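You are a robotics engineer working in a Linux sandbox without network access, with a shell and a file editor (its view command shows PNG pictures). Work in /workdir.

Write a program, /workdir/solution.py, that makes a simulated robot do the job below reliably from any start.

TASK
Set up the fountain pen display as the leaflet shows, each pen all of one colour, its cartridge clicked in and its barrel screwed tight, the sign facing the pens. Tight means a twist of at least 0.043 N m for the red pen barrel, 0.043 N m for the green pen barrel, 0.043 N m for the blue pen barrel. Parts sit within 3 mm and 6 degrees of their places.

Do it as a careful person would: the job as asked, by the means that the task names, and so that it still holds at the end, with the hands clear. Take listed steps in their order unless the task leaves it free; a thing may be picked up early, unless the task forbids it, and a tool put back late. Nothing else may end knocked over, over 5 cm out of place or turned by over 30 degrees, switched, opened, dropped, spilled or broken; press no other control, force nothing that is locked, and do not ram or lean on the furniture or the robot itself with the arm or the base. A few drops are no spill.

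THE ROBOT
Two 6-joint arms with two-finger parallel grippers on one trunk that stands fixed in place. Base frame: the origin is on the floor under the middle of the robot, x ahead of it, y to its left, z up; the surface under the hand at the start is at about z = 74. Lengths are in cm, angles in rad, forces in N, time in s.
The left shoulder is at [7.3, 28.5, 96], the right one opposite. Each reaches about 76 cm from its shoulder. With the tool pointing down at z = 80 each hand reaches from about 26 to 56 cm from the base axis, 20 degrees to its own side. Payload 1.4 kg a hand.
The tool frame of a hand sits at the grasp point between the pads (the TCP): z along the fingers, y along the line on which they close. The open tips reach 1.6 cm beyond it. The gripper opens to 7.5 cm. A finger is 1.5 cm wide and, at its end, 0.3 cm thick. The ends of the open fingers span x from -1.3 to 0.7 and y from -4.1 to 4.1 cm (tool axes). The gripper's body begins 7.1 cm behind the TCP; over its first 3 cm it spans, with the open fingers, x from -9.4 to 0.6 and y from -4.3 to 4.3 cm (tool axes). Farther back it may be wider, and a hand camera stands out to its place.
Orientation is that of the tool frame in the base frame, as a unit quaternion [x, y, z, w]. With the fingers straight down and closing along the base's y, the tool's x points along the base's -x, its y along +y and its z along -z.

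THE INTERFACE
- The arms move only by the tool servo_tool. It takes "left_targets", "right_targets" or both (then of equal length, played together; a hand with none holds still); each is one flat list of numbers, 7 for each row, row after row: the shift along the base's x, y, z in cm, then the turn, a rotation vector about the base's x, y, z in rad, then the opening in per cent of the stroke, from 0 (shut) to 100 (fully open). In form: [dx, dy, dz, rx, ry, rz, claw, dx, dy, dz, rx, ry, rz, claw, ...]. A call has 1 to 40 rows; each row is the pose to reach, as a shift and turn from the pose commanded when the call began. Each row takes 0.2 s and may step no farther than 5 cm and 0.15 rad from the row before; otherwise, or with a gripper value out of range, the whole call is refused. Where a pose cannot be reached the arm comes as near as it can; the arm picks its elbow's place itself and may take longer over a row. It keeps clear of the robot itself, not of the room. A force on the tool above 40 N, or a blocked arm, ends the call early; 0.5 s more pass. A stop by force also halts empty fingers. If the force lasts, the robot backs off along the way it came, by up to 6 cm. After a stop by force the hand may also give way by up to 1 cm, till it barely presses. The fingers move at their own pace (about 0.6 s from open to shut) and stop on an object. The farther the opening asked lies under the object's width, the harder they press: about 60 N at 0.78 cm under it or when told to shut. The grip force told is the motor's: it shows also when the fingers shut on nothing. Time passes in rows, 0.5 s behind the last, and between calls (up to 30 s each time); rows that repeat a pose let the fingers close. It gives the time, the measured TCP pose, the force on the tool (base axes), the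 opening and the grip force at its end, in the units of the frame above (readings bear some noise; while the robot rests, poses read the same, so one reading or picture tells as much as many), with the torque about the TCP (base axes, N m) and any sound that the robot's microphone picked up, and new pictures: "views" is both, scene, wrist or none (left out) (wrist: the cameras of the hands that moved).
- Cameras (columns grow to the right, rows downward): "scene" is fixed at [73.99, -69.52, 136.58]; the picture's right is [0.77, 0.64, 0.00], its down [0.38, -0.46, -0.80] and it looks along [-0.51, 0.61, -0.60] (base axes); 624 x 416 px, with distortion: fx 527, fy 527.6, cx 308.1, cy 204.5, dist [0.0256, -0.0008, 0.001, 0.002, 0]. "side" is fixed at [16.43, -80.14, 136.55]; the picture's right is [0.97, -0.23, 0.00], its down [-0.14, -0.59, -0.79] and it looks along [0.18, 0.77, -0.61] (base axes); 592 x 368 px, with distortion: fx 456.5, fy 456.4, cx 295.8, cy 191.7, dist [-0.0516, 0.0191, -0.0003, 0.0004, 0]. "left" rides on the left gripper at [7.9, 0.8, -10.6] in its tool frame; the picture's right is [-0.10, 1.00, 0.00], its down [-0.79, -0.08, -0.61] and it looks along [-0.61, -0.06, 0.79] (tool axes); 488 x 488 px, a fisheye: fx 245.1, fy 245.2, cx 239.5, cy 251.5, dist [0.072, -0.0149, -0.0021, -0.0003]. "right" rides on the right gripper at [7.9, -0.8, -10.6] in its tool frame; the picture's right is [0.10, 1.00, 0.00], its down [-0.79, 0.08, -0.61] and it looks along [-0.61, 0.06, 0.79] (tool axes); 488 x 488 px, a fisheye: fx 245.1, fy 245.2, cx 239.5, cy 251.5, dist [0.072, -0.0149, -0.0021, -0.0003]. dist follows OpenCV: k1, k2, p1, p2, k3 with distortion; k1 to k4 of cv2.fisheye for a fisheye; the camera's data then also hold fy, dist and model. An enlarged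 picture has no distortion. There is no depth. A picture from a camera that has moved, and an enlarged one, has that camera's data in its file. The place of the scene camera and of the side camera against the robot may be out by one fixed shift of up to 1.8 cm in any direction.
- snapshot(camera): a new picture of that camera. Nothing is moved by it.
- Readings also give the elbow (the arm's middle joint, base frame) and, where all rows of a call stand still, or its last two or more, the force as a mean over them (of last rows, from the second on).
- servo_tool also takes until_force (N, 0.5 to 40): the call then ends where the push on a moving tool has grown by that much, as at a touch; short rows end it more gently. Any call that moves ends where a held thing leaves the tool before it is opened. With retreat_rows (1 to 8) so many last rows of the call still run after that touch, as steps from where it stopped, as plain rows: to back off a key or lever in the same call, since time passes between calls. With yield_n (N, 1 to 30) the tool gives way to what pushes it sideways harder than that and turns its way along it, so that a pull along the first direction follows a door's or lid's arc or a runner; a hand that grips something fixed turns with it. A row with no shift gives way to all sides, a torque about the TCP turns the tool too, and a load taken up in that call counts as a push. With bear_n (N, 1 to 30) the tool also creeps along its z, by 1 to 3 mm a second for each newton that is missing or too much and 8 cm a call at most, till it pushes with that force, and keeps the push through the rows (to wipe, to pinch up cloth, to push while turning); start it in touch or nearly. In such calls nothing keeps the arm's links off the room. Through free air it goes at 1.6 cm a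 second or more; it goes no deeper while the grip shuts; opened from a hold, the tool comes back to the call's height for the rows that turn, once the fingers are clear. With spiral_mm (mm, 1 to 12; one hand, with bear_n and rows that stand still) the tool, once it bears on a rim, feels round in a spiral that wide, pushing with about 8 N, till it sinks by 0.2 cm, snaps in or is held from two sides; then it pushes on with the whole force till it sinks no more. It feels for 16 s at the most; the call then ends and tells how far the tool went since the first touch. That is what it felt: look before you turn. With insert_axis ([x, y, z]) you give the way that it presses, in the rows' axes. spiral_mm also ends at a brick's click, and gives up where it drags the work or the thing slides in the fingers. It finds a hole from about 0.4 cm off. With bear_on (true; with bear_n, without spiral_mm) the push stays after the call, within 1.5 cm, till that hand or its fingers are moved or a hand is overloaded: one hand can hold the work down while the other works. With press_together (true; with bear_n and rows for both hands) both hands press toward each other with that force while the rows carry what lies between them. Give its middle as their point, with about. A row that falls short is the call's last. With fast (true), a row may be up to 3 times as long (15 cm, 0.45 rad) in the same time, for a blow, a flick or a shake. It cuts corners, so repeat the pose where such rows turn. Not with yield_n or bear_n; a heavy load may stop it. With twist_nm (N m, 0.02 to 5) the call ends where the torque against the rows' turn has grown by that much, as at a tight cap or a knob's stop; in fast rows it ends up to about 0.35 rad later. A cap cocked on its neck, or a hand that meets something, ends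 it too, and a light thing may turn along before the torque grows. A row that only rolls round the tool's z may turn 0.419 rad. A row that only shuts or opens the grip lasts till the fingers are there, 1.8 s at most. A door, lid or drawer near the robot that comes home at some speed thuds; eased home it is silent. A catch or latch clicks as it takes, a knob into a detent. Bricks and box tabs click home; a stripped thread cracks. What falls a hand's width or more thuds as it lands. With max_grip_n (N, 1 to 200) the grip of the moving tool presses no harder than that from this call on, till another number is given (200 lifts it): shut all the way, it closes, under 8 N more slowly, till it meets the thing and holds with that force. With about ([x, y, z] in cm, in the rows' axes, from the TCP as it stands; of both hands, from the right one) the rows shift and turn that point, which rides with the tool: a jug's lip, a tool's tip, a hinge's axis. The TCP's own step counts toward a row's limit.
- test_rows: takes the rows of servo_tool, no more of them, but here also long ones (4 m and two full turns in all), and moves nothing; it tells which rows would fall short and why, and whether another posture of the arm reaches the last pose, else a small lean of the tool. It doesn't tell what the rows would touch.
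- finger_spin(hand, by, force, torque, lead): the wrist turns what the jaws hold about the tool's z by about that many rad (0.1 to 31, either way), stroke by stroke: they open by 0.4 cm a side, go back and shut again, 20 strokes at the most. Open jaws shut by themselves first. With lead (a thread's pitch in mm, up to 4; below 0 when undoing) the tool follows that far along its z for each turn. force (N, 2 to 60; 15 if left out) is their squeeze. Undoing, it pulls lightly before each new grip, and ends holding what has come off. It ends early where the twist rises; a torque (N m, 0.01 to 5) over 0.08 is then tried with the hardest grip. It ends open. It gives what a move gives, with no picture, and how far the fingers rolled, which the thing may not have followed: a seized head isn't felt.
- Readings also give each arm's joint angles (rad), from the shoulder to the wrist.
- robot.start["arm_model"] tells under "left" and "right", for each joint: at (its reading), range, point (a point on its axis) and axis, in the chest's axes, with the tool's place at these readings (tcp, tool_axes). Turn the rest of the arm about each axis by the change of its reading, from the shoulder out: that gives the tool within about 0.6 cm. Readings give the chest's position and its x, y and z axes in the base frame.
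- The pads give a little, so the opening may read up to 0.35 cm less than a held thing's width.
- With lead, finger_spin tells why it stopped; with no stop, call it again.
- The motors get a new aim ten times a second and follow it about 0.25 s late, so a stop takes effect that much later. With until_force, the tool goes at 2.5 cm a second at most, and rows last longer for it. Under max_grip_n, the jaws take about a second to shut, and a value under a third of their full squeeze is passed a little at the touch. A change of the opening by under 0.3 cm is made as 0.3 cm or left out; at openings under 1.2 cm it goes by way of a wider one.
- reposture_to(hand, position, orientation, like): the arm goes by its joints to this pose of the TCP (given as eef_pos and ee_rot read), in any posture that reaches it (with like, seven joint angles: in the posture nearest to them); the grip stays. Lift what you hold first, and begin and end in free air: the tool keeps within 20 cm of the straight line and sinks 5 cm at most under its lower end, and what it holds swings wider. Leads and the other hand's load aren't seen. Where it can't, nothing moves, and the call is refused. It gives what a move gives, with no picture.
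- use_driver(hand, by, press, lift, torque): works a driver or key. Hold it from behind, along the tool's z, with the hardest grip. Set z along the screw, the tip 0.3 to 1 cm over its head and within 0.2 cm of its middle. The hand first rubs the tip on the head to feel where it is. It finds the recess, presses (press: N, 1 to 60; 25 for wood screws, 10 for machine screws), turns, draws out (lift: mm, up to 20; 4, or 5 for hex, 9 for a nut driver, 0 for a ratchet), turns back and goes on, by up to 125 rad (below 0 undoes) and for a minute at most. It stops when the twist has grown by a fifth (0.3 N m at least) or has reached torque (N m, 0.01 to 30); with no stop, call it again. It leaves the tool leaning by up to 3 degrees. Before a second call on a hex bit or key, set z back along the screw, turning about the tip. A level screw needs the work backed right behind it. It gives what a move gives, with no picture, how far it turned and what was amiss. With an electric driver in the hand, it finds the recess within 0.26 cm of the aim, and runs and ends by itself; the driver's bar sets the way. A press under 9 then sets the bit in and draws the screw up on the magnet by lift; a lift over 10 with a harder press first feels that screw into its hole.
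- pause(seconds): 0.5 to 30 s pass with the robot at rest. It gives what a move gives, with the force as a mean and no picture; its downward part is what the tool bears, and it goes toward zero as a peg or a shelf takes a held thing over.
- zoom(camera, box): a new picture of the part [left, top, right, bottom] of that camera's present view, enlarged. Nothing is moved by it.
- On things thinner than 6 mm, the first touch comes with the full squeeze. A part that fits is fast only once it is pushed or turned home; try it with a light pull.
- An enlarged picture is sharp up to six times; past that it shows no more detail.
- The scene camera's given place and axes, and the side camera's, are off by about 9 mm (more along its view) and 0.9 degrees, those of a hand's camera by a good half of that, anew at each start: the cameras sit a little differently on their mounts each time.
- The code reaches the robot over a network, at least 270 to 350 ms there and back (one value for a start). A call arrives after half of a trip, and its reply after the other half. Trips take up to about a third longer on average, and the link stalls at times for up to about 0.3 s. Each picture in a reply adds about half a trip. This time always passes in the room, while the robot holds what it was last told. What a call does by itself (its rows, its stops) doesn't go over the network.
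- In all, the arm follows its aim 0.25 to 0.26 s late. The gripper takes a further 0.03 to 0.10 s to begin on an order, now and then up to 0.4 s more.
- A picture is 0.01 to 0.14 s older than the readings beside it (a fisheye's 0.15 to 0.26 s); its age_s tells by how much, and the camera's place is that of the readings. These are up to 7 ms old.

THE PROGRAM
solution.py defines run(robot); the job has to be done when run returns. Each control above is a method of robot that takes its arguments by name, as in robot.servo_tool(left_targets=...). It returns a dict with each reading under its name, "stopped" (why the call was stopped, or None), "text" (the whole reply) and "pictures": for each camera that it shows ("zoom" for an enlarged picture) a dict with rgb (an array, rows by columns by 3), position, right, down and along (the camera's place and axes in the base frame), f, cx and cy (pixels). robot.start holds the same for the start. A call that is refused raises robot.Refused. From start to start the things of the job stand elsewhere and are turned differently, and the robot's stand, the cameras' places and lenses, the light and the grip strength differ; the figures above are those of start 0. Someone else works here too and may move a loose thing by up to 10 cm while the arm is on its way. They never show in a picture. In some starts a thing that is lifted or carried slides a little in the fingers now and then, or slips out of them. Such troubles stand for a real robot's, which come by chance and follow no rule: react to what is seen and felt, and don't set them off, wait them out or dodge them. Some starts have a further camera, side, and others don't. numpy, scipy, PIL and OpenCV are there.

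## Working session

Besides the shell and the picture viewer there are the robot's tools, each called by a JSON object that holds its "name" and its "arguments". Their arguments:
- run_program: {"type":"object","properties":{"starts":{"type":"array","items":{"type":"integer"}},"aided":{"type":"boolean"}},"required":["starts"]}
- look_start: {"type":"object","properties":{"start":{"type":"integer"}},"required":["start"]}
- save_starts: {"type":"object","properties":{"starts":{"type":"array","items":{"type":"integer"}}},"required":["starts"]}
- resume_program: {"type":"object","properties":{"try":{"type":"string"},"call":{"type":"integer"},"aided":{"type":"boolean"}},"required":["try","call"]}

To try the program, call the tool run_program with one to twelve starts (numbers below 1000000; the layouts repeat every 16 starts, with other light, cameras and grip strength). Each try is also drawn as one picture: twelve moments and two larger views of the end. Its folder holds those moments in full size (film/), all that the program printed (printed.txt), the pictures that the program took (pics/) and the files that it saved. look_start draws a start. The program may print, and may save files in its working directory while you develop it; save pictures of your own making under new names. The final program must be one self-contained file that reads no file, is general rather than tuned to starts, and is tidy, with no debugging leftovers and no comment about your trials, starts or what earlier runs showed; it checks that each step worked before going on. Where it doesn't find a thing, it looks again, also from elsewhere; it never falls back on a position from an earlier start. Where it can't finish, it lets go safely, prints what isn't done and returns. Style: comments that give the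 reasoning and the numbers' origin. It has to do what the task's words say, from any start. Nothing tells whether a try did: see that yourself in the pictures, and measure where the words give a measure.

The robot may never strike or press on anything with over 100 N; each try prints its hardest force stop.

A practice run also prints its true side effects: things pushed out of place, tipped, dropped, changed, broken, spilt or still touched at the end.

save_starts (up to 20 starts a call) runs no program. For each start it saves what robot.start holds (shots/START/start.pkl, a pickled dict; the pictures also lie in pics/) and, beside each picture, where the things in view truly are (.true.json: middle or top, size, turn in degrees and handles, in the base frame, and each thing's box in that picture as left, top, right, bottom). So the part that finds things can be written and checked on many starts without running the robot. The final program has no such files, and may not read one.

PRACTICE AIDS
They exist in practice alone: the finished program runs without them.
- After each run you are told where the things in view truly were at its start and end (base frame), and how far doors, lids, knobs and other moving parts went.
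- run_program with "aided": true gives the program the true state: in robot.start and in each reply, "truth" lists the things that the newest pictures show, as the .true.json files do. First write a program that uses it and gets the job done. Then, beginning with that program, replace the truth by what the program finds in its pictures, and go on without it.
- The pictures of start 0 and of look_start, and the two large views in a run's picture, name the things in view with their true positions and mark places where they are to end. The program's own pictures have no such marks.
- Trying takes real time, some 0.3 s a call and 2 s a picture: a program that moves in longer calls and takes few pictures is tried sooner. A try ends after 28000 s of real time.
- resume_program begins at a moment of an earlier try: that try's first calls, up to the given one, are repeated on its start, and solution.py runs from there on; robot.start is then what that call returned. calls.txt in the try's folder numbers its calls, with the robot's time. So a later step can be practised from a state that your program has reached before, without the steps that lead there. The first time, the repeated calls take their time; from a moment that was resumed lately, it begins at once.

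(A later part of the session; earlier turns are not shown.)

{"name": "run_program", "arguments": {"starts": [145,146,147,148,149,150,151,152,155,156,157,158]}}

```text
start 145: the program ran to its end; ended at 1767 s after 886 calls; force stops 0; side effects: none; picture: runs/033_start145/film.png
truly, at the start (base frame, cm): wooden pen stand middle [48.4, -2.3, 76.0], turned -171.0 degrees; red nib unit middle [51.0, 33.9, 74.7], turned -141.0 degrees; green nib unit middle [41.9, 18.3, 74.7], turned -32.0 degrees; blue nib unit middle [63.5, 15.2, 74.7], turned -118.0 degrees; header sign middle [55.9, 19.5, 80.6], turned -86.0 degrees; square ink bottle middle [64.3, -37.7, 76.8], turned -3.0 degrees; red ink cartridge middle [42.2, -32.0, 76.9], turned -119.0 degrees; red pen barrel middle [49.9, -30.4, 80.2], turned -119.0 degrees; green ink cartridge middle [47.2, -22.9, 76.9], turned -119.0 degrees; green pen barrel middle [52.4, -25.8, 80.2], turned -119.0 degrees; blue ink cartridge middle [44.7, -27.5, 76.9], turned -119.0 degrees; blue pen barrel middle [47.4, -34.9, 80.2], turned -119.0 degrees; barrel holder middle [47.3, -28.9, 75.8], turned -119.0 degrees; nib holder middle [52.3, 19.3, 75.9], turned -86.0 degrees
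truly, at the end (base frame, cm): wooden pen stand middle [48.4, -2.3, 76.0], turned -171.0 degrees; red nib unit middle [57.1, 1.1, 77.8], turned -113.0 degrees; green nib unit middle [51.4, 0.2, 77.8], turned 125.0 degrees; blue nib unit middle [45.7, -0.7, 77.8], turned -55.0 degrees; header sign middle [52.4, -5.5, 80.6], turned -171.0 degrees; square ink bottle middle [39.5, -2.5, 79.6], turned 9.0 degrees; red ink cartridge middle [57.1, 1.1, 81.7], turned -16.0 degrees; red pen barrel middle [57.1, 1.1, 84.0], turned -40.0 degrees; green ink cartridge middle [51.4, 0.2, 81.7], turned -10.0 degrees; green pen barrel middle [51.4, 0.2, 84.0], turned -14.0 degrees; blue ink cartridge middle [45.7, -0.7, 81.7], turned -54.0 degrees; blue pen barrel middle [45.7, -0.7, 84.0], turned 21.0 degrees; barrel holder middle [47.2, -28.9, 75.8], turned -119.0 degrees
Trouble: the left arm did not get there: stopped in row 8 (left hand): the held thing left the tool; the commanded pose is now the measured one.
The display is set up.
calls 886 pics 419 t 1766 cpu 98

start 146: the program ran to its end; ended at 1799 s after 896 calls; force stops 0; side effects: none; picture: runs/033_start146/film.png
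truly, at the start (base frame, cm): wooden pen stand middle [58.4, 11.3, 76.0], turned 96.0 degrees; red nib unit middle [39.8, 36.9, 74.7], turned -75.0 degrees; green nib unit middle [55.5, 46.2, 74.7], turned 168.0 degrees; blue nib unit middle [41.8, 48.8, 74.7], turned 130.0 degrees; header sign middle [52.4, 40.4, 80.6], turned -85.0 degrees; square ink bottle middle [59.9, -16.3, 76.8], turned 174.0 degrees; red ink cartridge middle [41.8, -18.8, 76.9], turned -101.0 degrees; red pen barrel middle [48.6, -14.8, 80.2], turned -101.0 degrees; green ink cartridge middle [43.7, -8.6, 76.9], turned -101.0 degrees; green pen barrel middle [49.6, -9.7, 80.2], turned -101.0 degrees; blue ink cartridge middle [42.7, -13.7, 76.9], turned -101.0 degrees; blue pen barrel middle [47.7, -20.0, 80.2], turned -101.0 degrees; nib holder middle [48.7, 40.0, 75.9], turned -85.0 degrees; barrel holder middle [45.7, -14.3, 75.8], turned -101.0 degrees
truly, at the end (base frame, cm): wooden pen stand middle [58.4, 11.3, 76.0], turned 96.0 degrees; red nib unit middle [61.3, 2.3, 77.8], turned -147.0 degrees; blue nib unit middle [60.1, 13.9, 77.8], turned -89.0 degrees; header sign middle [55.4, 7.5, 80.5], turned 96.0 degrees; square ink bottle middle [58.7, 20.2, 79.6], turned -85.0 degrees; red pen barrel middle [61.3, 2.3, 84.0], turned -104.0 degrees; green pen barrel middle [60.7, 8.1, 84.0], turned -57.0 degrees; blue pen barrel middle [60.1, 13.9, 84.0], turned -69.0 degrees; nib holder middle [49.0, 36.6, 75.9], turned -85.0 degrees
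Trouble: the bottle does not go into its place.
The display is set up.
calls 896 pics 407 t 1798 cpu 102

start 147: the program ran to its end; ended at 1510 s after 775 calls; force stops 0; side effects: none; picture: runs/033_start147/film.png
truly, at the start (base frame, cm): wooden pen stand middle [46.5, -5.0, 76.0], turned -90.0 degrees; red nib unit middle [54.2, 4.8, 74.7], turned 160.0 degrees; green nib unit middle [38.4, -9.4, 74.7], turned 2.0 degrees; blue nib unit middle [45.5, 20.1, 74.7], turned -29.0 degrees; header sign middle [37.8, 25.3, 80.6], turned -61.0 degrees; square ink bottle middle [31.3, -22.6, 76.8], turned -129.0 degrees; red ink cartridge middle [46.7, -39.9, 76.9], turned -109.0 degrees; red pen barrel middle [54.0, -36.9, 80.2], turned -109.0 degrees; green ink cartridge middle [50.1, -30.1, 76.9], turned -109.0 degrees; green pen barrel middle [55.7, -32.0, 80.2], turned -109.0 degrees; blue ink cartridge middle [48.4, -35.0, 76.9], turned -109.0 degrees; blue pen barrel middle [52.3, -41.8, 80.2], turned -109.0 degrees; nib holder middle [34.6, 23.5, 75.9], turned -61.0 degrees; barrel holder middle [51.2, -36.0, 75.8], turned -109.0 degrees
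truly, at the end (base frame, cm): wooden pen stand middle [46.5, -5.0, 76.0], turned -90.0 degrees; red nib unit middle [44.5, 4.2, 77.8], turned -34.0 degrees; green nib unit middle [44.5, -1.6, 77.8], turned 27.0 degrees; blue nib unit middle [44.5, -7.4, 77.8], turned -93.0 degrees; header sign middle [49.9, -1.7, 80.5], turned -90.0 degrees; square ink bottle middle [45.3, -13.9, 79.6], turned 180.0 degrees; red pen barrel middle [44.5, 4.2, 84.0], turned 12.0 degrees; green pen barrel middle [44.5, -1.6, 84.0], turned -33.0 degrees; blue pen barrel middle [44.5, -7.4, 84.0], turned 13.0 degrees; nib holder middle [34.6, 23.5, 75.9], turned -61.0 degrees; barrel holder middle [51.1, -35.9, 75.8], turned -109.0 degrees
Trouble: the right arm did not get there: stopped in row 25 (right hand): the held thing left the tool; the commanded pose is now the measured one.
The display is set up.
calls 775 pics 368 t 1510 cpu 95

start 148: the program ran to its end; ended at 1619 s after 824 calls; force stops 0; side effects: none; picture: runs/033_start148/film.png
truly, at the start (base frame, cm): wooden pen stand middle [53.5, -2.1, 76.0], turned 103.0 degrees; red nib unit middle [46.0, 15.9, 74.7], turned 162.0 degrees; green nib unit middle [40.2, -1.4, 74.7], turned 71.0 degrees; blue nib unit middle [59.0, 22.6, 74.7], turned 149.0 degrees; header sign middle [45.4, 27.5, 80.6], turned -93.0 degrees; square ink bottle middle [59.1, -20.0, 76.8], turned -41.0 degrees; red ink cartridge middle [41.4, -31.2, 76.9], turned -97.0 degrees; red pen barrel middle [48.0, -26.8, 80.2], turned -97.0 degrees; green ink cartridge middle [42.7, -20.9, 76.9], turned -97.0 degrees; green pen barrel middle [48.7, -21.6, 80.2], turned -97.0 degrees; blue ink cartridge middle [42.1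, -26.0, 76.9], turned -97.0 degrees; blue pen barrel middle [47.4, -32.0, 80.2], turned -97.0 degrees; nib holder middle [41.7, 27.7, 75.9], turned -93.0 degrees; barrel holder middle [45.0, -26.4, 75.8], turned -97.0 degrees
truly, at the end (base frame, cm): wooden pen stand middle [53.5, -2.1, 76.0], turned 103.0 degrees; red nib unit middle [57.5, -10.6, 77.8], turned -139.0 degrees; green nib unit middle [56.2, -5.0, 77.8], turned 40.0 degrees; blue nib unit middle [54.9, 0.7, 77.8], turned 100.0 degrees; header sign middle [50.8, -6.2, 80.5], turned 103.0 degrees; square ink bottle middle [52.7, 6.8, 79.6], turned -77.0 degrees; red pen barrel middle [57.5, -10.6, 84.0], turned 10.0 degrees; green ink cartridge middle [56.2, -5.0, 81.7], turned 10.0 degrees; green pen barrel middle [56.2, -5.0, 84.0], turned -4.0 degrees; blue pen barrel middle [54.9, 0.7, 84.0], turned -66.0 degrees; nib holder middle [41.7, 27.7, 75.9], turned -93.0 degrees; barrel holder middle [45.0, -26.4, 75.8], turned -97.0 degrees
Trouble: the right hand shut to 1.43 cm on the blue nib unit.
The display is set up.
calls 824 pics 381 t 1619 cpu 84

start 149: the program ran to its end; ended at 1633 s after 814 calls; force stops 0; side effects: none; picture: runs/033_start149/film.png
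truly, at the start (base frame, cm): wooden pen stand middle [50.9, -1.2, 76.0], turned -99.0 degrees; red nib unit middle [44.5, 19.3, 74.7], turned 95.0 degrees; green nib unit middle [32.0, 27.5, 74.7], turned -145.0 degrees; blue nib unit middle [38.1, 12.9, 74.7], turned 129.0 degrees; header sign middle [48.5, 30.0, 80.6], turned -85.0 degrees; square ink bottle middle [31.1, -20.7, 76.8], turned 110.0 degrees; red ink cartridge middle [43.0, -35.7, 76.9], turned -98.0 degrees; red pen barrel middle [49.7, -31.5, 80.2], turned -98.0 degrees; green ink cartridge middle [44.5, -25.4, 76.9], turned -98.0 degrees; green pen barrel middle [50.4, -26.3, 80.2], turned -98.0 degrees; blue ink cartridge middle [43.7, -30.6, 76.9], turned -98.0 degrees; blue pen barrel middle [48.9, -36.6, 80.2], turned -98.0 degrees; barrel holder middle [46.7, -31.0, 75.8], turned -98.0 degrees; nib holder middle [44.8, 29.6, 75.9], turned -85.0 degrees
truly, at the end (base frame, cm): wooden pen stand middle [50.9, -1.2, 76.0], turned -99.0 degrees; red nib unit middle [50.4, 8.2, 77.8], turned 79.0 degrees; green nib unit middle [49.5, 2.5, 77.8], turned -163.0 degrees; blue nib unit middle [48.6, -3.3, 77.8], turned -164.0 degrees; header sign middle [54.8, 1.6, 80.5], turned -99.0 degrees; square ink bottle middle [48.3, -9.7, 79.6], turned 81.0 degrees; red pen barrel middle [50.4, 8.2, 84.0], turned 47.0 degrees; green ink cartridge middle [49.5, 2.5, 81.7], turned 17.0 degrees; green pen barrel middle [49.5, 2.5, 84.0], turned 43.0 degrees; blue ink cartridge middle [48.6, -3.3, 81.7], turned -63.0 degrees; blue pen barrel middle [48.5, -3.3, 84.0], turned 30.0 degrees; nib holder middle [44.9, 29.6, 75.9], turned -85.0 degrees; barrel holder middle [46.7, -31.0, 75.8], turned -98.0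 degrees
Trouble: the green barrel rests on the cartridge.
Trouble: the red barrel rests on the cartridge.
Trouble: the red barrel rests on the cartridge.
The display is set up.
calls 814 pics 397 t 1633 cpu 95

start 150: the program ran to its end; ended at 1602 s after 778 calls; force stops 0; side effects: none; picture: runs/033_start150/film.png
truly, at the start (base frame, cm): wooden pen stand middle [54.3, -4.4, 76.0], turned 101.0 degrees; red nib unit middle [44.1, 15.7, 74.7], turned -155.0 degrees; green nib unit middle [48.0, 33.8, 74.7], turned 88.0 degrees; blue nib unit middle [54.3, 20.1, 74.7], turned -165.0 degrees; header sign middle [65.0, 21.9, 80.6], turned -72.0 degrees; square ink bottle middle [40.3, -17.0, 76.8], turned -165.0 degrees; red ink cartridge middle [43.1, -37.9, 76.9], turned -100.0 degrees; red pen barrel middle [49.8, -33.7, 80.2], turned -100.0 degrees; green ink cartridge middle [44.8, -27.6, 76.9], turned -100.0 degrees; green pen barrel middle [50.7, -28.6, 80.2], turned -100.0 degrees; blue ink cartridge middle [43.9, -32.7, 76.9], turned -100.0 degrees; blue pen barrel middle [49.0, -38.9, 80.2], turned -100.0 degrees; barrel holder middle [46.9, -33.2, 75.8], turned -100.0 degrees; nib holder middle [61.5, 20.8, 75.9], turned -72.0 degrees
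truly, at the end (base frame, cm): wooden pen stand middle [54.3, -4.4, 76.0], turned 101.0 degrees; red nib unit middle [58.0, -13.0, 77.8], turned 38.0 degrees; green nib unit middle [56.9, -7.3, 77.8], turned -83.0 degrees; blue nib unit middle [55.7, -1.7, 77.8], turned -22.0 degrees; header sign middle [51.4, -8.5, 80.5], turned 102.0 degrees; square ink bottle middle [53.6, 4.5, 79.6], turned -169.0 degrees; red pen barrel middle [58.0, -13.0, 84.0], turned 9.0 degrees; green ink cartridge middle [56.9, -7.3, 81.7], turned 6.0 degrees; green pen barrel middle [56.9, -7.3, 84.0], turned 8.0 degrees; blue pen barrel middle [55.7, -1.7, 84.0], turned -66.0 degrees; barrel holder middle [46.9, -33.2, 75.8], turned -100.0 degrees
The display is set up.
calls 778 pics 338 t 1602 cpu 80

start 151: the program ran to its end; ended at 1999 s after 1106 calls; force stops 0; side effects: none; picture: runs/033_start151/film.png
truly, at the start (base frame, cm): wooden pen stand middle [56.1, 2.4, 76.0], turned -171.0 degrees; red nib unit middle [49.5, 30.7, 74.7], turned 94.0 degrees; green nib unit middle [49.7, -8.9, 74.7], turned -176.0 degrees; blue nib unit middle [54.2, 31.9, 74.7], turned 140.0 degrees; header sign middle [65.3, 24.0, 80.6], turned -83.0 degrees; square ink bottle middle [42.6, -19.7, 76.8], turned -27.0 degrees; red ink cartridge middle [49.0, -38.5, 76.9], turned -90.0 degrees; red pen barrel middle [55.0, -33.2, 80.2], turned -90.0 degrees; green ink cartridge middle [49.0, -28.1, 76.9], turned -90.0 degrees; green pen barrel middle [55.0, -28.0, 80.2], turned -90.0 degrees; blue ink cartridge middle [49.0, -33.3, 76.9], turned -90.0 degrees; blue pen barrel middle [55.0, -38.4, 80.2], turned -90.0 degrees; barrel holder middle [52.0, -33.2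, 75.8], turned -90.0 degrees
truly, at the end (base frame, cm): wooden pen stand middle [56.1, 2.4, 76.0], turned -171.0 degrees; red nib unit middle [64.9, 5.8, 77.8], turned 64.0 degrees; green nib unit middle [59.2, 4.9, 77.8], turned 4.0 degrees; blue nib unit middle [53.5, 4.0, 77.8], turned 64.0 degrees; header sign middle [60.1, -0.6, 80.5], turned -171.0 degrees; square ink bottle middle [47.2, 2.4, 79.6], turned -82.0 degrees; red ink cartridge middle [64.9, 5.8, 81.7], turned -14.0 degrees; red pen barrel middle [64.9, 5.8, 84.0], turned -59.0 degrees; green ink cartridge middle [59.2, 4.9, 81.7], turned -18.0 degrees; green pen barrel middle [59.2, 4.9, 84.0], turned 17.0 degrees; blue ink cartridge middle [53.5, 4.0, 81.7], turned 15.0 degrees; blue pen barrel middle [53.5, 4.0, 84.0], turned 31.0 degrees; barrel holder middle [52.2, -33.1, 75.8], turned -90.0 degrees
Trouble: the right arm did not get there: stopped in row 2 (right hand): the arm was blocked; the commanded pose is now the measured one.
Trouble: something is in the way of the right hand.
Trouble: something is in the way of the right hand.
Trouble: the right arm cannot reach along its way.
Trouble: the red barrel rests on the cartridge.
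The display is set up.
calls 1106 pics 547 t 1999 cpu 114

start 152: the program ran to its end; ended at 1786 s after 924 calls; force stops 0; side effects: none; picture: runs/033_start152/film.png
truly, at the start (base frame, cm): wooden pen stand middle [55.7, -0.2, 76.0], turned -96.0 degrees; red nib unit middle [63.5, 25.5, 74.7], turned 3.0 degrees; green nib unit middle [35.8, 14.6, 74.7], turned 95.0 degrees; blue nib unit middle [44.3, 11.7, 74.7], turned 93.0 degrees; header sign middle [50.5, 32.4, 80.6], turned -61.0 degrees; square ink bottle middle [42.8, -0.5, 76.8], turned 24.0 degrees; red ink cartridge middle [35.3, -28.3, 76.9], turned -106.0 degrees; red pen barrel middle [42.5, -25.0, 80.2], turned -106.0 degrees; green ink cartridge middle [38.2, -18.3, 76.9], turned -106.0 degrees; green pen barrel middle [44.0, -20.0, 80.2], turned -106.0 degrees; blue ink cartridge middle [36.7, -23.3, 76.9], turned -106.0 degrees; blue pen barrel middle [41.0, -30.0, 80.2], turned -106.0 degrees; nib holder middle [47.3, 30.6, 75.9], turned -61.0 degrees; barrel holder middle [39.6, -24.2, 75.8], turned -106.0 degrees
truly, at the end (base frame, cm): wooden pen stand middle [55.7, -0.2, 76.0], turned -96.0 degrees; red nib unit middle [54.6, 9.2, 77.8], turned -160.0 degrees; green nib unit middle [54.0, 3.4, 77.8], turned 20.0 degrees; blue nib unit middle [53.4, -2.4, 77.8], turned -98.0 degrees; header sign middle [59.6, 2.8, 80.5], turned -96.0 degrees; square ink bottle middle [53.6, -8.8, 79.6], turned 84.0 degrees; red ink cartridge middle [54.6, 9.2, 81.7], turned 6.0 degrees; red pen barrel middle [54.6, 9.2, 84.0], turned -8.0 degrees; green ink cartridge middle [54.0, 3.4, 81.7], turned -86.0 degrees; green pen barrel middle [54.0, 3.4, 84.0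], turned 7.0 degrees; blue ink cartridge middle [53.4, -2.4, 81.7], turned -8.0 degrees; blue pen barrel middle [53.4, -2.4, 84.0], turned 7.0 degrees; barrel holder middle [39.6, -24.2, 75.8], turned -106.0 degrees; nib holder middle [47.3, 30.6, 75.9], turned -61.0 degrees
Trouble: the right hand does not get to where it aims.
Trouble: the red barrel rests on the cartridge.
The display is set up.
calls 924 pics 458 t 1786 cpu 94

start 155: the program ran to its end; ended at 1694 s after 885 calls; force stops 0; side effects: none; picture: runs/033_start155/film.png
truly, at the start (base frame, cm): wooden pen stand middle [42.3, -8.8, 76.0], turned -105.0 degrees; red nib unit middle [63.2, 4.0, 74.7], turned -133.0 degrees; green nib unit middle [61.8, 20.2, 74.7], turned -68.0 degrees; blue nib unit middle [41.3, 26.5, 74.7], turned 172.0 degrees; header sign middle [54.2, 16.5, 80.6], turned -90.0 degrees; square ink bottle middle [40.2, -32.1, 76.8], turned -153.0 degrees; red ink cartridge middle [48.5, -40.7, 76.9], turned -111.0 degrees; red pen barrel middle [55.9, -37.9, 80.2], turned -111.0 degrees; green ink cartridge middle [52.2, -30.9, 76.9], turned -111.0 degrees; green pen barrel middle [57.8, -33.1, 80.2], turned -111.0 degrees; blue ink cartridge middle [50.3, -35.8, 76.9], turned -111.0 degrees; blue pen barrel middle [54.1, -42.8, 80.2], turned -111.0 degrees; nib holder middle [50.5, 16.5, 75.9], turned -90.0 degrees; barrel holder middle [53.1, -36.9, 75.8], turned -111.0 degrees
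truly, at the end (base frame, cm): wooden pen stand middle [42.3, -8.8, 76.0], turned -105.0 degrees; red nib unit middle [42.8, 0.6, 77.8], turned -169.0 degrees; green nib unit middle [41.3, -5.0, 77.8], turned -169.0 degrees; blue nib unit middle [39.8, -10.6, 77.8], turned -170.0 degrees; header sign middle [46.7, -6.4, 80.5], turned -105.0 degrees; square ink bottle middle [38.9, -16.9, 79.6], turned -106.0 degrees; red ink cartridge middle [42.8, 0.6, 81.7], turned -52.0 degrees; red pen barrel middle [42.8, 0.6, 84.0], turned -20.0 degrees; green ink cartridge middle [41.3, -5.0, 81.7], turned -66.0 degrees; green pen barrel middle [41.3, -5.0, 84.0], turned -53.0 degrees; blue ink cartridge middle [39.8, -10.6, 81.7], turned -65.0 degrees; blue pen barrel middle [39.8, -10.6, 84.0], turned -22.0 degrees; barrel holder middle [53.0, -36.9, 75.8], turned -111.0 degrees
The display is set up.
calls 885 pics 433 t 1694 cpu 93

start 156: the program ran to its end; ended at 1527 s after 773 calls; force stops 0; side effects: wj nib rack is still touched; wj header is still touched; picture: runs/033_start156/film.png
truly, at the start (base frame, cm): wooden pen stand middle [47.3, -7.5, 76.0], turned -83.0 degrees; red nib unit middle [64.7, -4.9, 74.7], turned -121.0 degrees; green nib unit middle [52.9, 17.9, 74.7], turned -3.0 degrees; blue nib unit middle [51.8, 35.3, 74.7], turned 30.0 degrees; header sign middle [48.0, 16.4, 80.6], turned -106.0 degrees; square ink bottle middle [59.0, -13.8, 76.8], turned -165.0 degrees; red ink cartridge middle [56.3, -40.8, 76.9], turned -79.0 degrees; red pen barrel middle [61.2, -34.6, 80.2], turned -79.0 degrees; green ink cartridge middle [54.3, -30.6, 76.9], turned -79.0 degrees; green pen barrel middle [60.2, -29.5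, 80.2], turned -79.0 degrees; blue ink cartridge middle [55.3, -35.7, 76.9], turned -79.0 degrees; blue pen barrel middle [62.2, -39.7, 80.2], turned -79.0 degrees; nib holder middle [44.4, 17.4, 75.9], turned -106.0 degrees; barrel holder middle [58.3, -35.1, 75.8], turned -79.0 degrees
truly, at the end (base frame, cm): wooden pen stand middle [47.3, -7.5, 76.0], turned -83.0 degrees; red nib unit middle [44.1, 1.3, 77.8], turned 37.0 degrees; green nib unit middle [44.8, -4.4, 77.8], turned 153.0 degrees; blue nib unit middle [45.6, -10.2, 77.8], turned 93.0 degrees; header sign middle [55.5, -20.6, 81.7], turned -91.0 degrees; square ink bottle middle [59.0, -13.8, 76.8], turned -165.0 degrees; red pen barrel middle [44.1, 1.3, 84.0], turned -53.0 degrees; green ink cartridge middle [44.8, -4.4, 81.7], turned -58.0 degrees; green pen barrel middle [44.8, -4.4, 84.0], turned -43.0 degrees; blue ink cartridge middle [45.6, -10.2, 81.7], turned -73.0 degrees; blue pen barrel middle [45.6, -10.2, 84.0], turned -27.0 degrees; barrel holder middle [58.2, -35.1, 75.8], turned -79.0 degrees; nib holder middle [59.2, 2.7, 78.0], turned -159.0 degrees; fountain pen leaflet middle [80.6, -13.4, 87.3], turned -89.0 degrees
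Trouble: the left arm has no room.
Trouble: the left arm cannot reach along its way.
Trouble: the left arm cannot reach along its way.
Trouble: the left arm cannot reach along its way.
Trouble: the left arm cannot reach along its way.
Trouble: the left arm cannot reach along its way.
Trouble: the left arm cannot reach along its way.
Trouble: the left arm cannot reach along its way.
Trouble: the left arm has no room.
Trouble: the left arm cannot reach along its way.
Trouble: the left arm cannot reach along its way.
Trouble: the left arm cannot reach along its way.
Trouble: the left arm cannot reach along its way.
Trouble: the left arm cannot reach along its way.
Trouble: the left arm cannot reach along its way.
Trouble: the left arm cannot reach along its way.
Trouble: the left arm has no room.
Trouble: the left arm cannot reach along its way.
Trouble: the left arm cannot reach along its way.
Trouble: the left arm cannot reach along its way.
Trouble: the left arm cannot reach along its way.
Trouble: the left arm cannot reach along its way.
Trouble: the left arm cannot reach along its way.
Trouble: the left arm cannot reach along its way.
Trouble: row 17 steps farther than a row can; nothing moved.
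Trouble: the left arm cannot reach along its way.
Trouble: the left arm cannot reach along its way.
Trouble: the left arm cannot reach along its way.
Trouble: the left arm cannot reach along its way.
Trouble: the left arm cannot reach along its way.
Trouble: the left arm cannot reach along its way.
Trouble: the left arm cannot reach along its way.
Trouble: row 21 steps farther than a row can; nothing moved.
Trouble: row 21 steps farther than a row can; nothing moved.
Not done: sign, bottle.
calls 773 pics 322 t 1522 cpu 81

start 157: the program ran to its end; ended at 1731 s after 845 calls; force stops 0; side effects: none; picture: runs/033_start157/film.png
truly, at the start (base frame, cm): wooden pen stand middle [57.6, -3.5, 76.0], turned 93.0 degrees; red nib unit middle [45.4, 29.7, 74.7], turned -173.0 degrees; green nib unit middle [59.8, 13.3, 74.7], turned -65.0 degrees; blue nib unit middle [31.7, 27.1, 74.7], turned 165.0 degrees; header sign middle [44.9, 22.3, 80.6], turned -69.0 degrees; square ink bottle middle [40.7, -8.6, 76.8], turned 96.0 degrees; red ink cartridge middle [49.8, -35.3, 76.9], turned -55.0 degrees; red pen barrel middle [51.7, -27.6, 80.2], turned -55.0 degrees; green ink cartridge middle [43.8, -26.8, 76.9], turned -55.0 degrees; green pen barrel middle [48.7, -23.4, 80.2], turned -55.0 degrees; blue ink cartridge middle [46.8, -31.1, 76.9], turned -55.0 degrees; blue pen barrel middle [54.7, -31.9, 80.2], turned -55.0 degrees; barrel holder middle [49.2, -29.3, 75.8], turned -55.0 degrees; nib holder middle [41.4, 21.0, 75.9], turned -69.0 degrees
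truly, at the end (base frame, cm): wooden pen stand middle [57.6, -3.5, 76.0], turned 93.0 degrees; red nib unit middle [60.0, -12.6, 77.8], turned 29.0 degrees; green nib unit middle [59.8, -6.8, 77.8], turned -91.0 degrees; blue nib unit middle [59.5, -1.0, 77.8], turned -31.0 degrees; header sign middle [54.2, -7.0, 80.5], turned 93.0 degrees; square ink bottle middle [58.5, 5.4, 79.6], turned 92.0 degrees; red pen barrel middle [60.0, -12.6, 84.0], turned 16.0 degrees; green pen barrel middle [59.8, -6.8, 84.0], turned 14.0 degrees; blue pen barrel middle [59.5, -1.0, 84.0], turned -52.0 degrees; barrel holder middle [49.2, -29.3, 75.8], turned -55.0 degrees; nib holder middle [41.5, 21.0, 75.9], turned -68.0 degrees
Trouble: the sign does not sit right.
The display is set up.
calls 845 pics 387 t 1731 cpu 111

start 158: the program ran to its end; ended at 1601 s after 779 calls; force stops 0; side effects: none; picture: runs/033_start158/film.png
truly, at the start (base frame, cm): wooden pen stand middle [38.3, -12.2, 76.0], turned 78.0 degrees; red nib unit middle [41.8, 21.0, 74.7], turned -169.0 degrees; green nib unit middle [62.1, 30.9, 74.7], turned -138.0 degrees; blue nib unit middle [64.6, 25.8, 74.7], turned 24.0 degrees; header sign middle [57.6, 20.6, 80.6], turned -112.0 degrees; square ink bottle middle [63.4, -27.0, 76.8], turned 41.0 degrees; red ink cartridge middle [47.7, -45.1, 76.9], turned -99.0 degrees; red pen barrel middle [54.4, -40.9, 80.2], turned -99.0 degrees; green ink cartridge middle [49.4, -34.8, 76.9], turned -99.0 degrees; green pen barrel middle [55.3, -35.8, 80.2], turned -99.0 degrees; blue ink cartridge middle [48.5, -40.0, 76.9], turned -99.0 degrees; blue pen barrel middle [53.6, -46.1, 80.2], turned -99.0 degrees; nib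 holder middle [54.2, 22.0, 75.9], turned -112.0 degrees; barrel holder middle [51.5, -40.4, 75.8], turned -99.0 degrees
truly, at the end (base frame, cm): wooden pen stand middle [38.3, -12.2, 76.0], turned 78.0 degrees; red nib unit middle [38.4, -21.6, 77.8], turned -166.0 degrees; green nib unit middle [39.6, -15.9, 77.8], turned -106.0 degrees; blue nib unit middle [40.8, -10.2, 77.8], turned 135.0 degrees; header sign middle [34.1, -14.8, 80.5], turned 78.0 degrees; square ink bottle middle [41.3, -3.8, 79.6], turned -12.0 degrees; red ink cartridge middle [38.4, -21.6, 81.7], turned -75.0 degrees; red pen barrel middle [38.4, -21.6, 84.0], turned -5.0 degrees; green ink cartridge middle [39.6, -15.9, 81.7], turned -76.0 degrees; green pen barrel middle [39.6, -15.9, 84.0], turned 11.0 degrees; blue ink cartridge middle [40.8, -10.2, 81.7], turned -61.0 degrees; blue pen barrel middle [40.8, -10.2, 84.0], turned 14.0 degrees; barrel holder middle [51.4, -40.3, 75.8], turned -100.0 degrees
Trouble: the right hand shut to 1.42 cm on the blue nib unit.
The display is set up.
calls 779 pics 353 t 1601 cpu 83
```

```bash
cd /workdir; n=$(grep -n "CHECKPOINT 9" runs/033_start156/log.txt | head -1 | cut -d: -f1); dev/F 033_start156 $n $((n+95))
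```

```text
 685 1435 CHECKPOINT 9 685
 685 1435 > persist sign
 685 1435 > install sign
 685 1435 > fetch sign
 685 1435 > pick left sign grip(tilt 30 w 0.40 span 0.40 c 0.2) 1.90
 685 1435 > reach_for left sign grip(tilt 30 w 0.40 span 0.40 c 0.2) 1.90
 686 1442 right 20 rows at [23.1 -50.2 99.1] miss mm [1 -1.9 1]
 687 1450 left 18 rows at [45.6 18.1 90.2] miss mm [3.4 3.8 2.3]
 688 1450 left sees barrel holder 1.00/158 d [-0 -0.9 -0.2] r [-0.1 0.1 0.1]
 688 1450 left sees sign 0.96/138 d [-0.2 0 0] r [-1.3 0.1 -0.2]
 688 1450 > close_in left [0 0 1.6] 0.25
 689 1453 left 8 rows at [45.3 17.7 86.7] miss mm [-0.6 0 2.9]
 690 1453 left sees stand 1.00/161 d [0.3 -0.3 -0.2] r [0 0 0]
 690 1453 left sees nib holder 1.00/200 d [0.2 -0.3 0.6] r [0.1 -0 -0]
 690 1453 left sees barrel holder 1.00/135 d [0.1 -0.1 -0] r [-0 0 0]
 690 1453 left sees sign 0.92/139 d [-0.1 -0 -0] r [-0 -0.1 0.1]
 691 1455 left 6 rows at [45.3 17.7 83.7] miss mm [-0.2 -0.2 -0.6]
 691 1455 > shut_on left sign grip(tilt 30 w 0.40 span 0.40 c 0.2)
 692 1457 left grip (0, 50) -> gap 0.31 force 54.1
 693 1460 left 11 rows at [45.4 17.8 86.7] miss mm [0.7 0.9 -21.7]
 694 1460 left MISSES nib holder 0.07/204
 694 1460 left sees barrel holder 1.00/141 d [0.3 -0.3 -0.4] r [-0 0 0.1]
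 694 1460 left sees sign 0.89/101 d [-0.4 1.8 0.4] r [0 0.5 -0.3]
 694 1460 > look_from_afar sign
 695 1460 scene MISSES nib holder 0.31/176
 695 1460 scene sees sign 0.84/116 d [0.6 0.7 -0.9] r [-0.2 -0.5 0.2]
 696 1460 side sees stand 1.00/114 d [0 -0 -0] r [-0 -0 -0]
 696 1460 side MISSES nib holder 0.20/137
 696 1460 side sees sign 0.80/128 d [-0.2 -0.1 0.5] r [-0 -0.3 0.1]
 696 1460 > set_in left sign
 697 1465 left 13 rows at [48.4 6.7 90.3] miss mm [-15.9 97.2 31.3]
 697 1465 STOCK left
 698 1467 left 5 rows at [52.1 -12.8 85.7] miss mm [21.5 -97.7 -15.3]
 699 1467 left sees barrel holder 1.00/113 d [-0.1 0.4 0.1] r [0 -0.1 -0]
 699 1467 left sees sign 0.91/100 d [0.3 -0.6 -0.8] r [0.1 0.6 0.2]
 699 1467 > look_from_afar sign
 700 1467 scene sees stand 1.00/214 d [-0 0 -0] r [-0 -0 0]
 700 1467 scene sees sign 0.97/118 d [-0.3 -0.2 0.9] r [-0 0.6 -0.1]
 701 1467 side MISSES stand 0.35/111
 701 1467 side sees sign 0.82/147 d [0.3 0.3 -0.3] r [0 0.6 -0]
 702 1467 left sees barrel holder 1.00/113 d [-0 -0.1 -0] r [-0 0 -0]
 702 1467 left sees sign 0.94/99 d [0 0 0] r [0 0 0]
 703 1467 scene MISSES nib holder 0.00/18
 703 1467 scene sees sign 0.99/119 d [-0 -0 0] r [-0 0 0]
 704 1467 side MISSES stand 0.42/141
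 704 1467 side sees sign 0.82/147 d [0 -0 -0] r [-0 0.1 -0]
 704 1467 > slide_in left sign
 704 1467 > close_in left [0 0 1.5] 0.12
 705 1472 !! servo_tool None left hand out of reach, approached as far as the arm can: row 3 (row 3: the arm is stretched; short by 1.4 cm a
 705 1472 TROUBLE the left arm has no room
 705 1472 > recover sign 1
 705 1472 > free_hands sign
 705 1472 > back_off left
 707 1474 TEST left hand would fall short: row 1, 2, 3, 4, 5, 6, 7, 8, 9 (row 1: the arm is stretched; short by 17.0 cm and 0.559 rad; no cl
 707 1474 PATH [-3.02 -1.54 0.03 -1.54 -1.54 -2.06] [2.58 2.06 3.05 1.54 1.54 2.06] [-0.66 1.38 0.42 0.47 0.7 0.56] [-0.65 1.25 0.67 0.38 0.
 707 1474 TROUBLE the left arm cannot reach along its way
 707 1474 > recover sign 2
 707 1474 > free_hands sign
 707 1474 > back_off left
 709 1476 TEST left hand would fall short: row 1, 2, 3, 4, 5, 6, 7, 8, 9 (row 1: the arm is stretched; short by 17.0 cm and 0.559 rad; no cl
 709 1476 PATH [-3.02 -1.54 0.03 -1.54 -1.54 -2.06] [2.58 2.06 3.05 1.54 1.54 2.06] [-0.66 1.38 0.42 0.47 0.7 0.56] [-0.65 1.25 0.67 0.38 0.
 709 1476 TROUBLE the left arm cannot reach along its way
 709 1476 > recover sign 3
 709 1476 > free_hands sign
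 709 1476 > back_off left
 711 1477 TEST left hand would fall short: row 1, 2, 3, 4, 5, 6, 7, 8, 9 (row 1: the arm is stretched; short by 17.0 cm and 0.559 rad; no cl
 711 1477 PATH [-3.02 -1.54 0.03 -1.54 -1.54 -2.06] [2.58 2.06 3.05 1.54 1.54 2.06] [-0.66 1.38 0.42 0.47 0.7 0.56] [-0.65 1.25 0.67 0.37 0.
 711 1477 TROUBLE the left arm cannot reach along its way
 711 1477 > recover sign 4
 711 1477 > free_hands sign
 711 1477 > back_off left
 713 1479 TEST left hand would fall short: row 1, 2, 3, 4, 5, 6, 7, 8, 9 (row 1: the arm is stretched; short by 17.0 cm and 0.559 rad; no cl
 713 1479 PATH [-3.02 -1.54 0.03 -1.54 -1.54 -2.06] [2.58 2.06 3.05 1.54 1.54 2.06] [-0.66 1.38 0.42 0.47 0.7 0.56] [-0.65 1.25 0.67 0.37 0.
 713 1479 TROUBLE the left arm cannot reach along its way
 713 1479 > recover sign 5
 713 1479 > free_hands sign
 713 1479 > back_off left
 715 1480 TEST left hand would fall short: row 1, 2, 3, 4, 5, 6, 7, 8, 9 (row 1: the arm is stretched; short by 17.1 cm and 0.559 rad; no cl
 715 1480 PATH [-3.02 -1.54 0.03 -1.54 -1.54 -2.06] [2.58 2.06 3.05 1.54 1.54 2.06] [-0.66 1.39 0.42 0.46 0.7 0.56] [-0.65 1.25 0.67 0.37 0.
 715 1480 TROUBLE the left arm cannot reach along its way
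 715 1480 > recover sign 6
 715 1480 > free_hands sign
 715 1480 > back_off left
 717 1482 TEST left hand would fall short: row 1, 2, 3, 4, 5, 6, 7, 8, 9 (row 1: the arm is stretched; short by 17.1 cm and 0.559 rad; no cl
 717 1482 PATH [-3.02 -1.54 0.03 -1.54 -1.54 -2.06] [2.58 2.06 3.05 1.54 1.54 2.06] [-0.66 1.39 0.42 0.46 0.7 0.56] [-0.65 1.25 0.67 0.37 0.
 717 1482 TROUBLE the left arm cannot reach along its way
 717 1482 > free_hands
 717 1482 > back_off left
```

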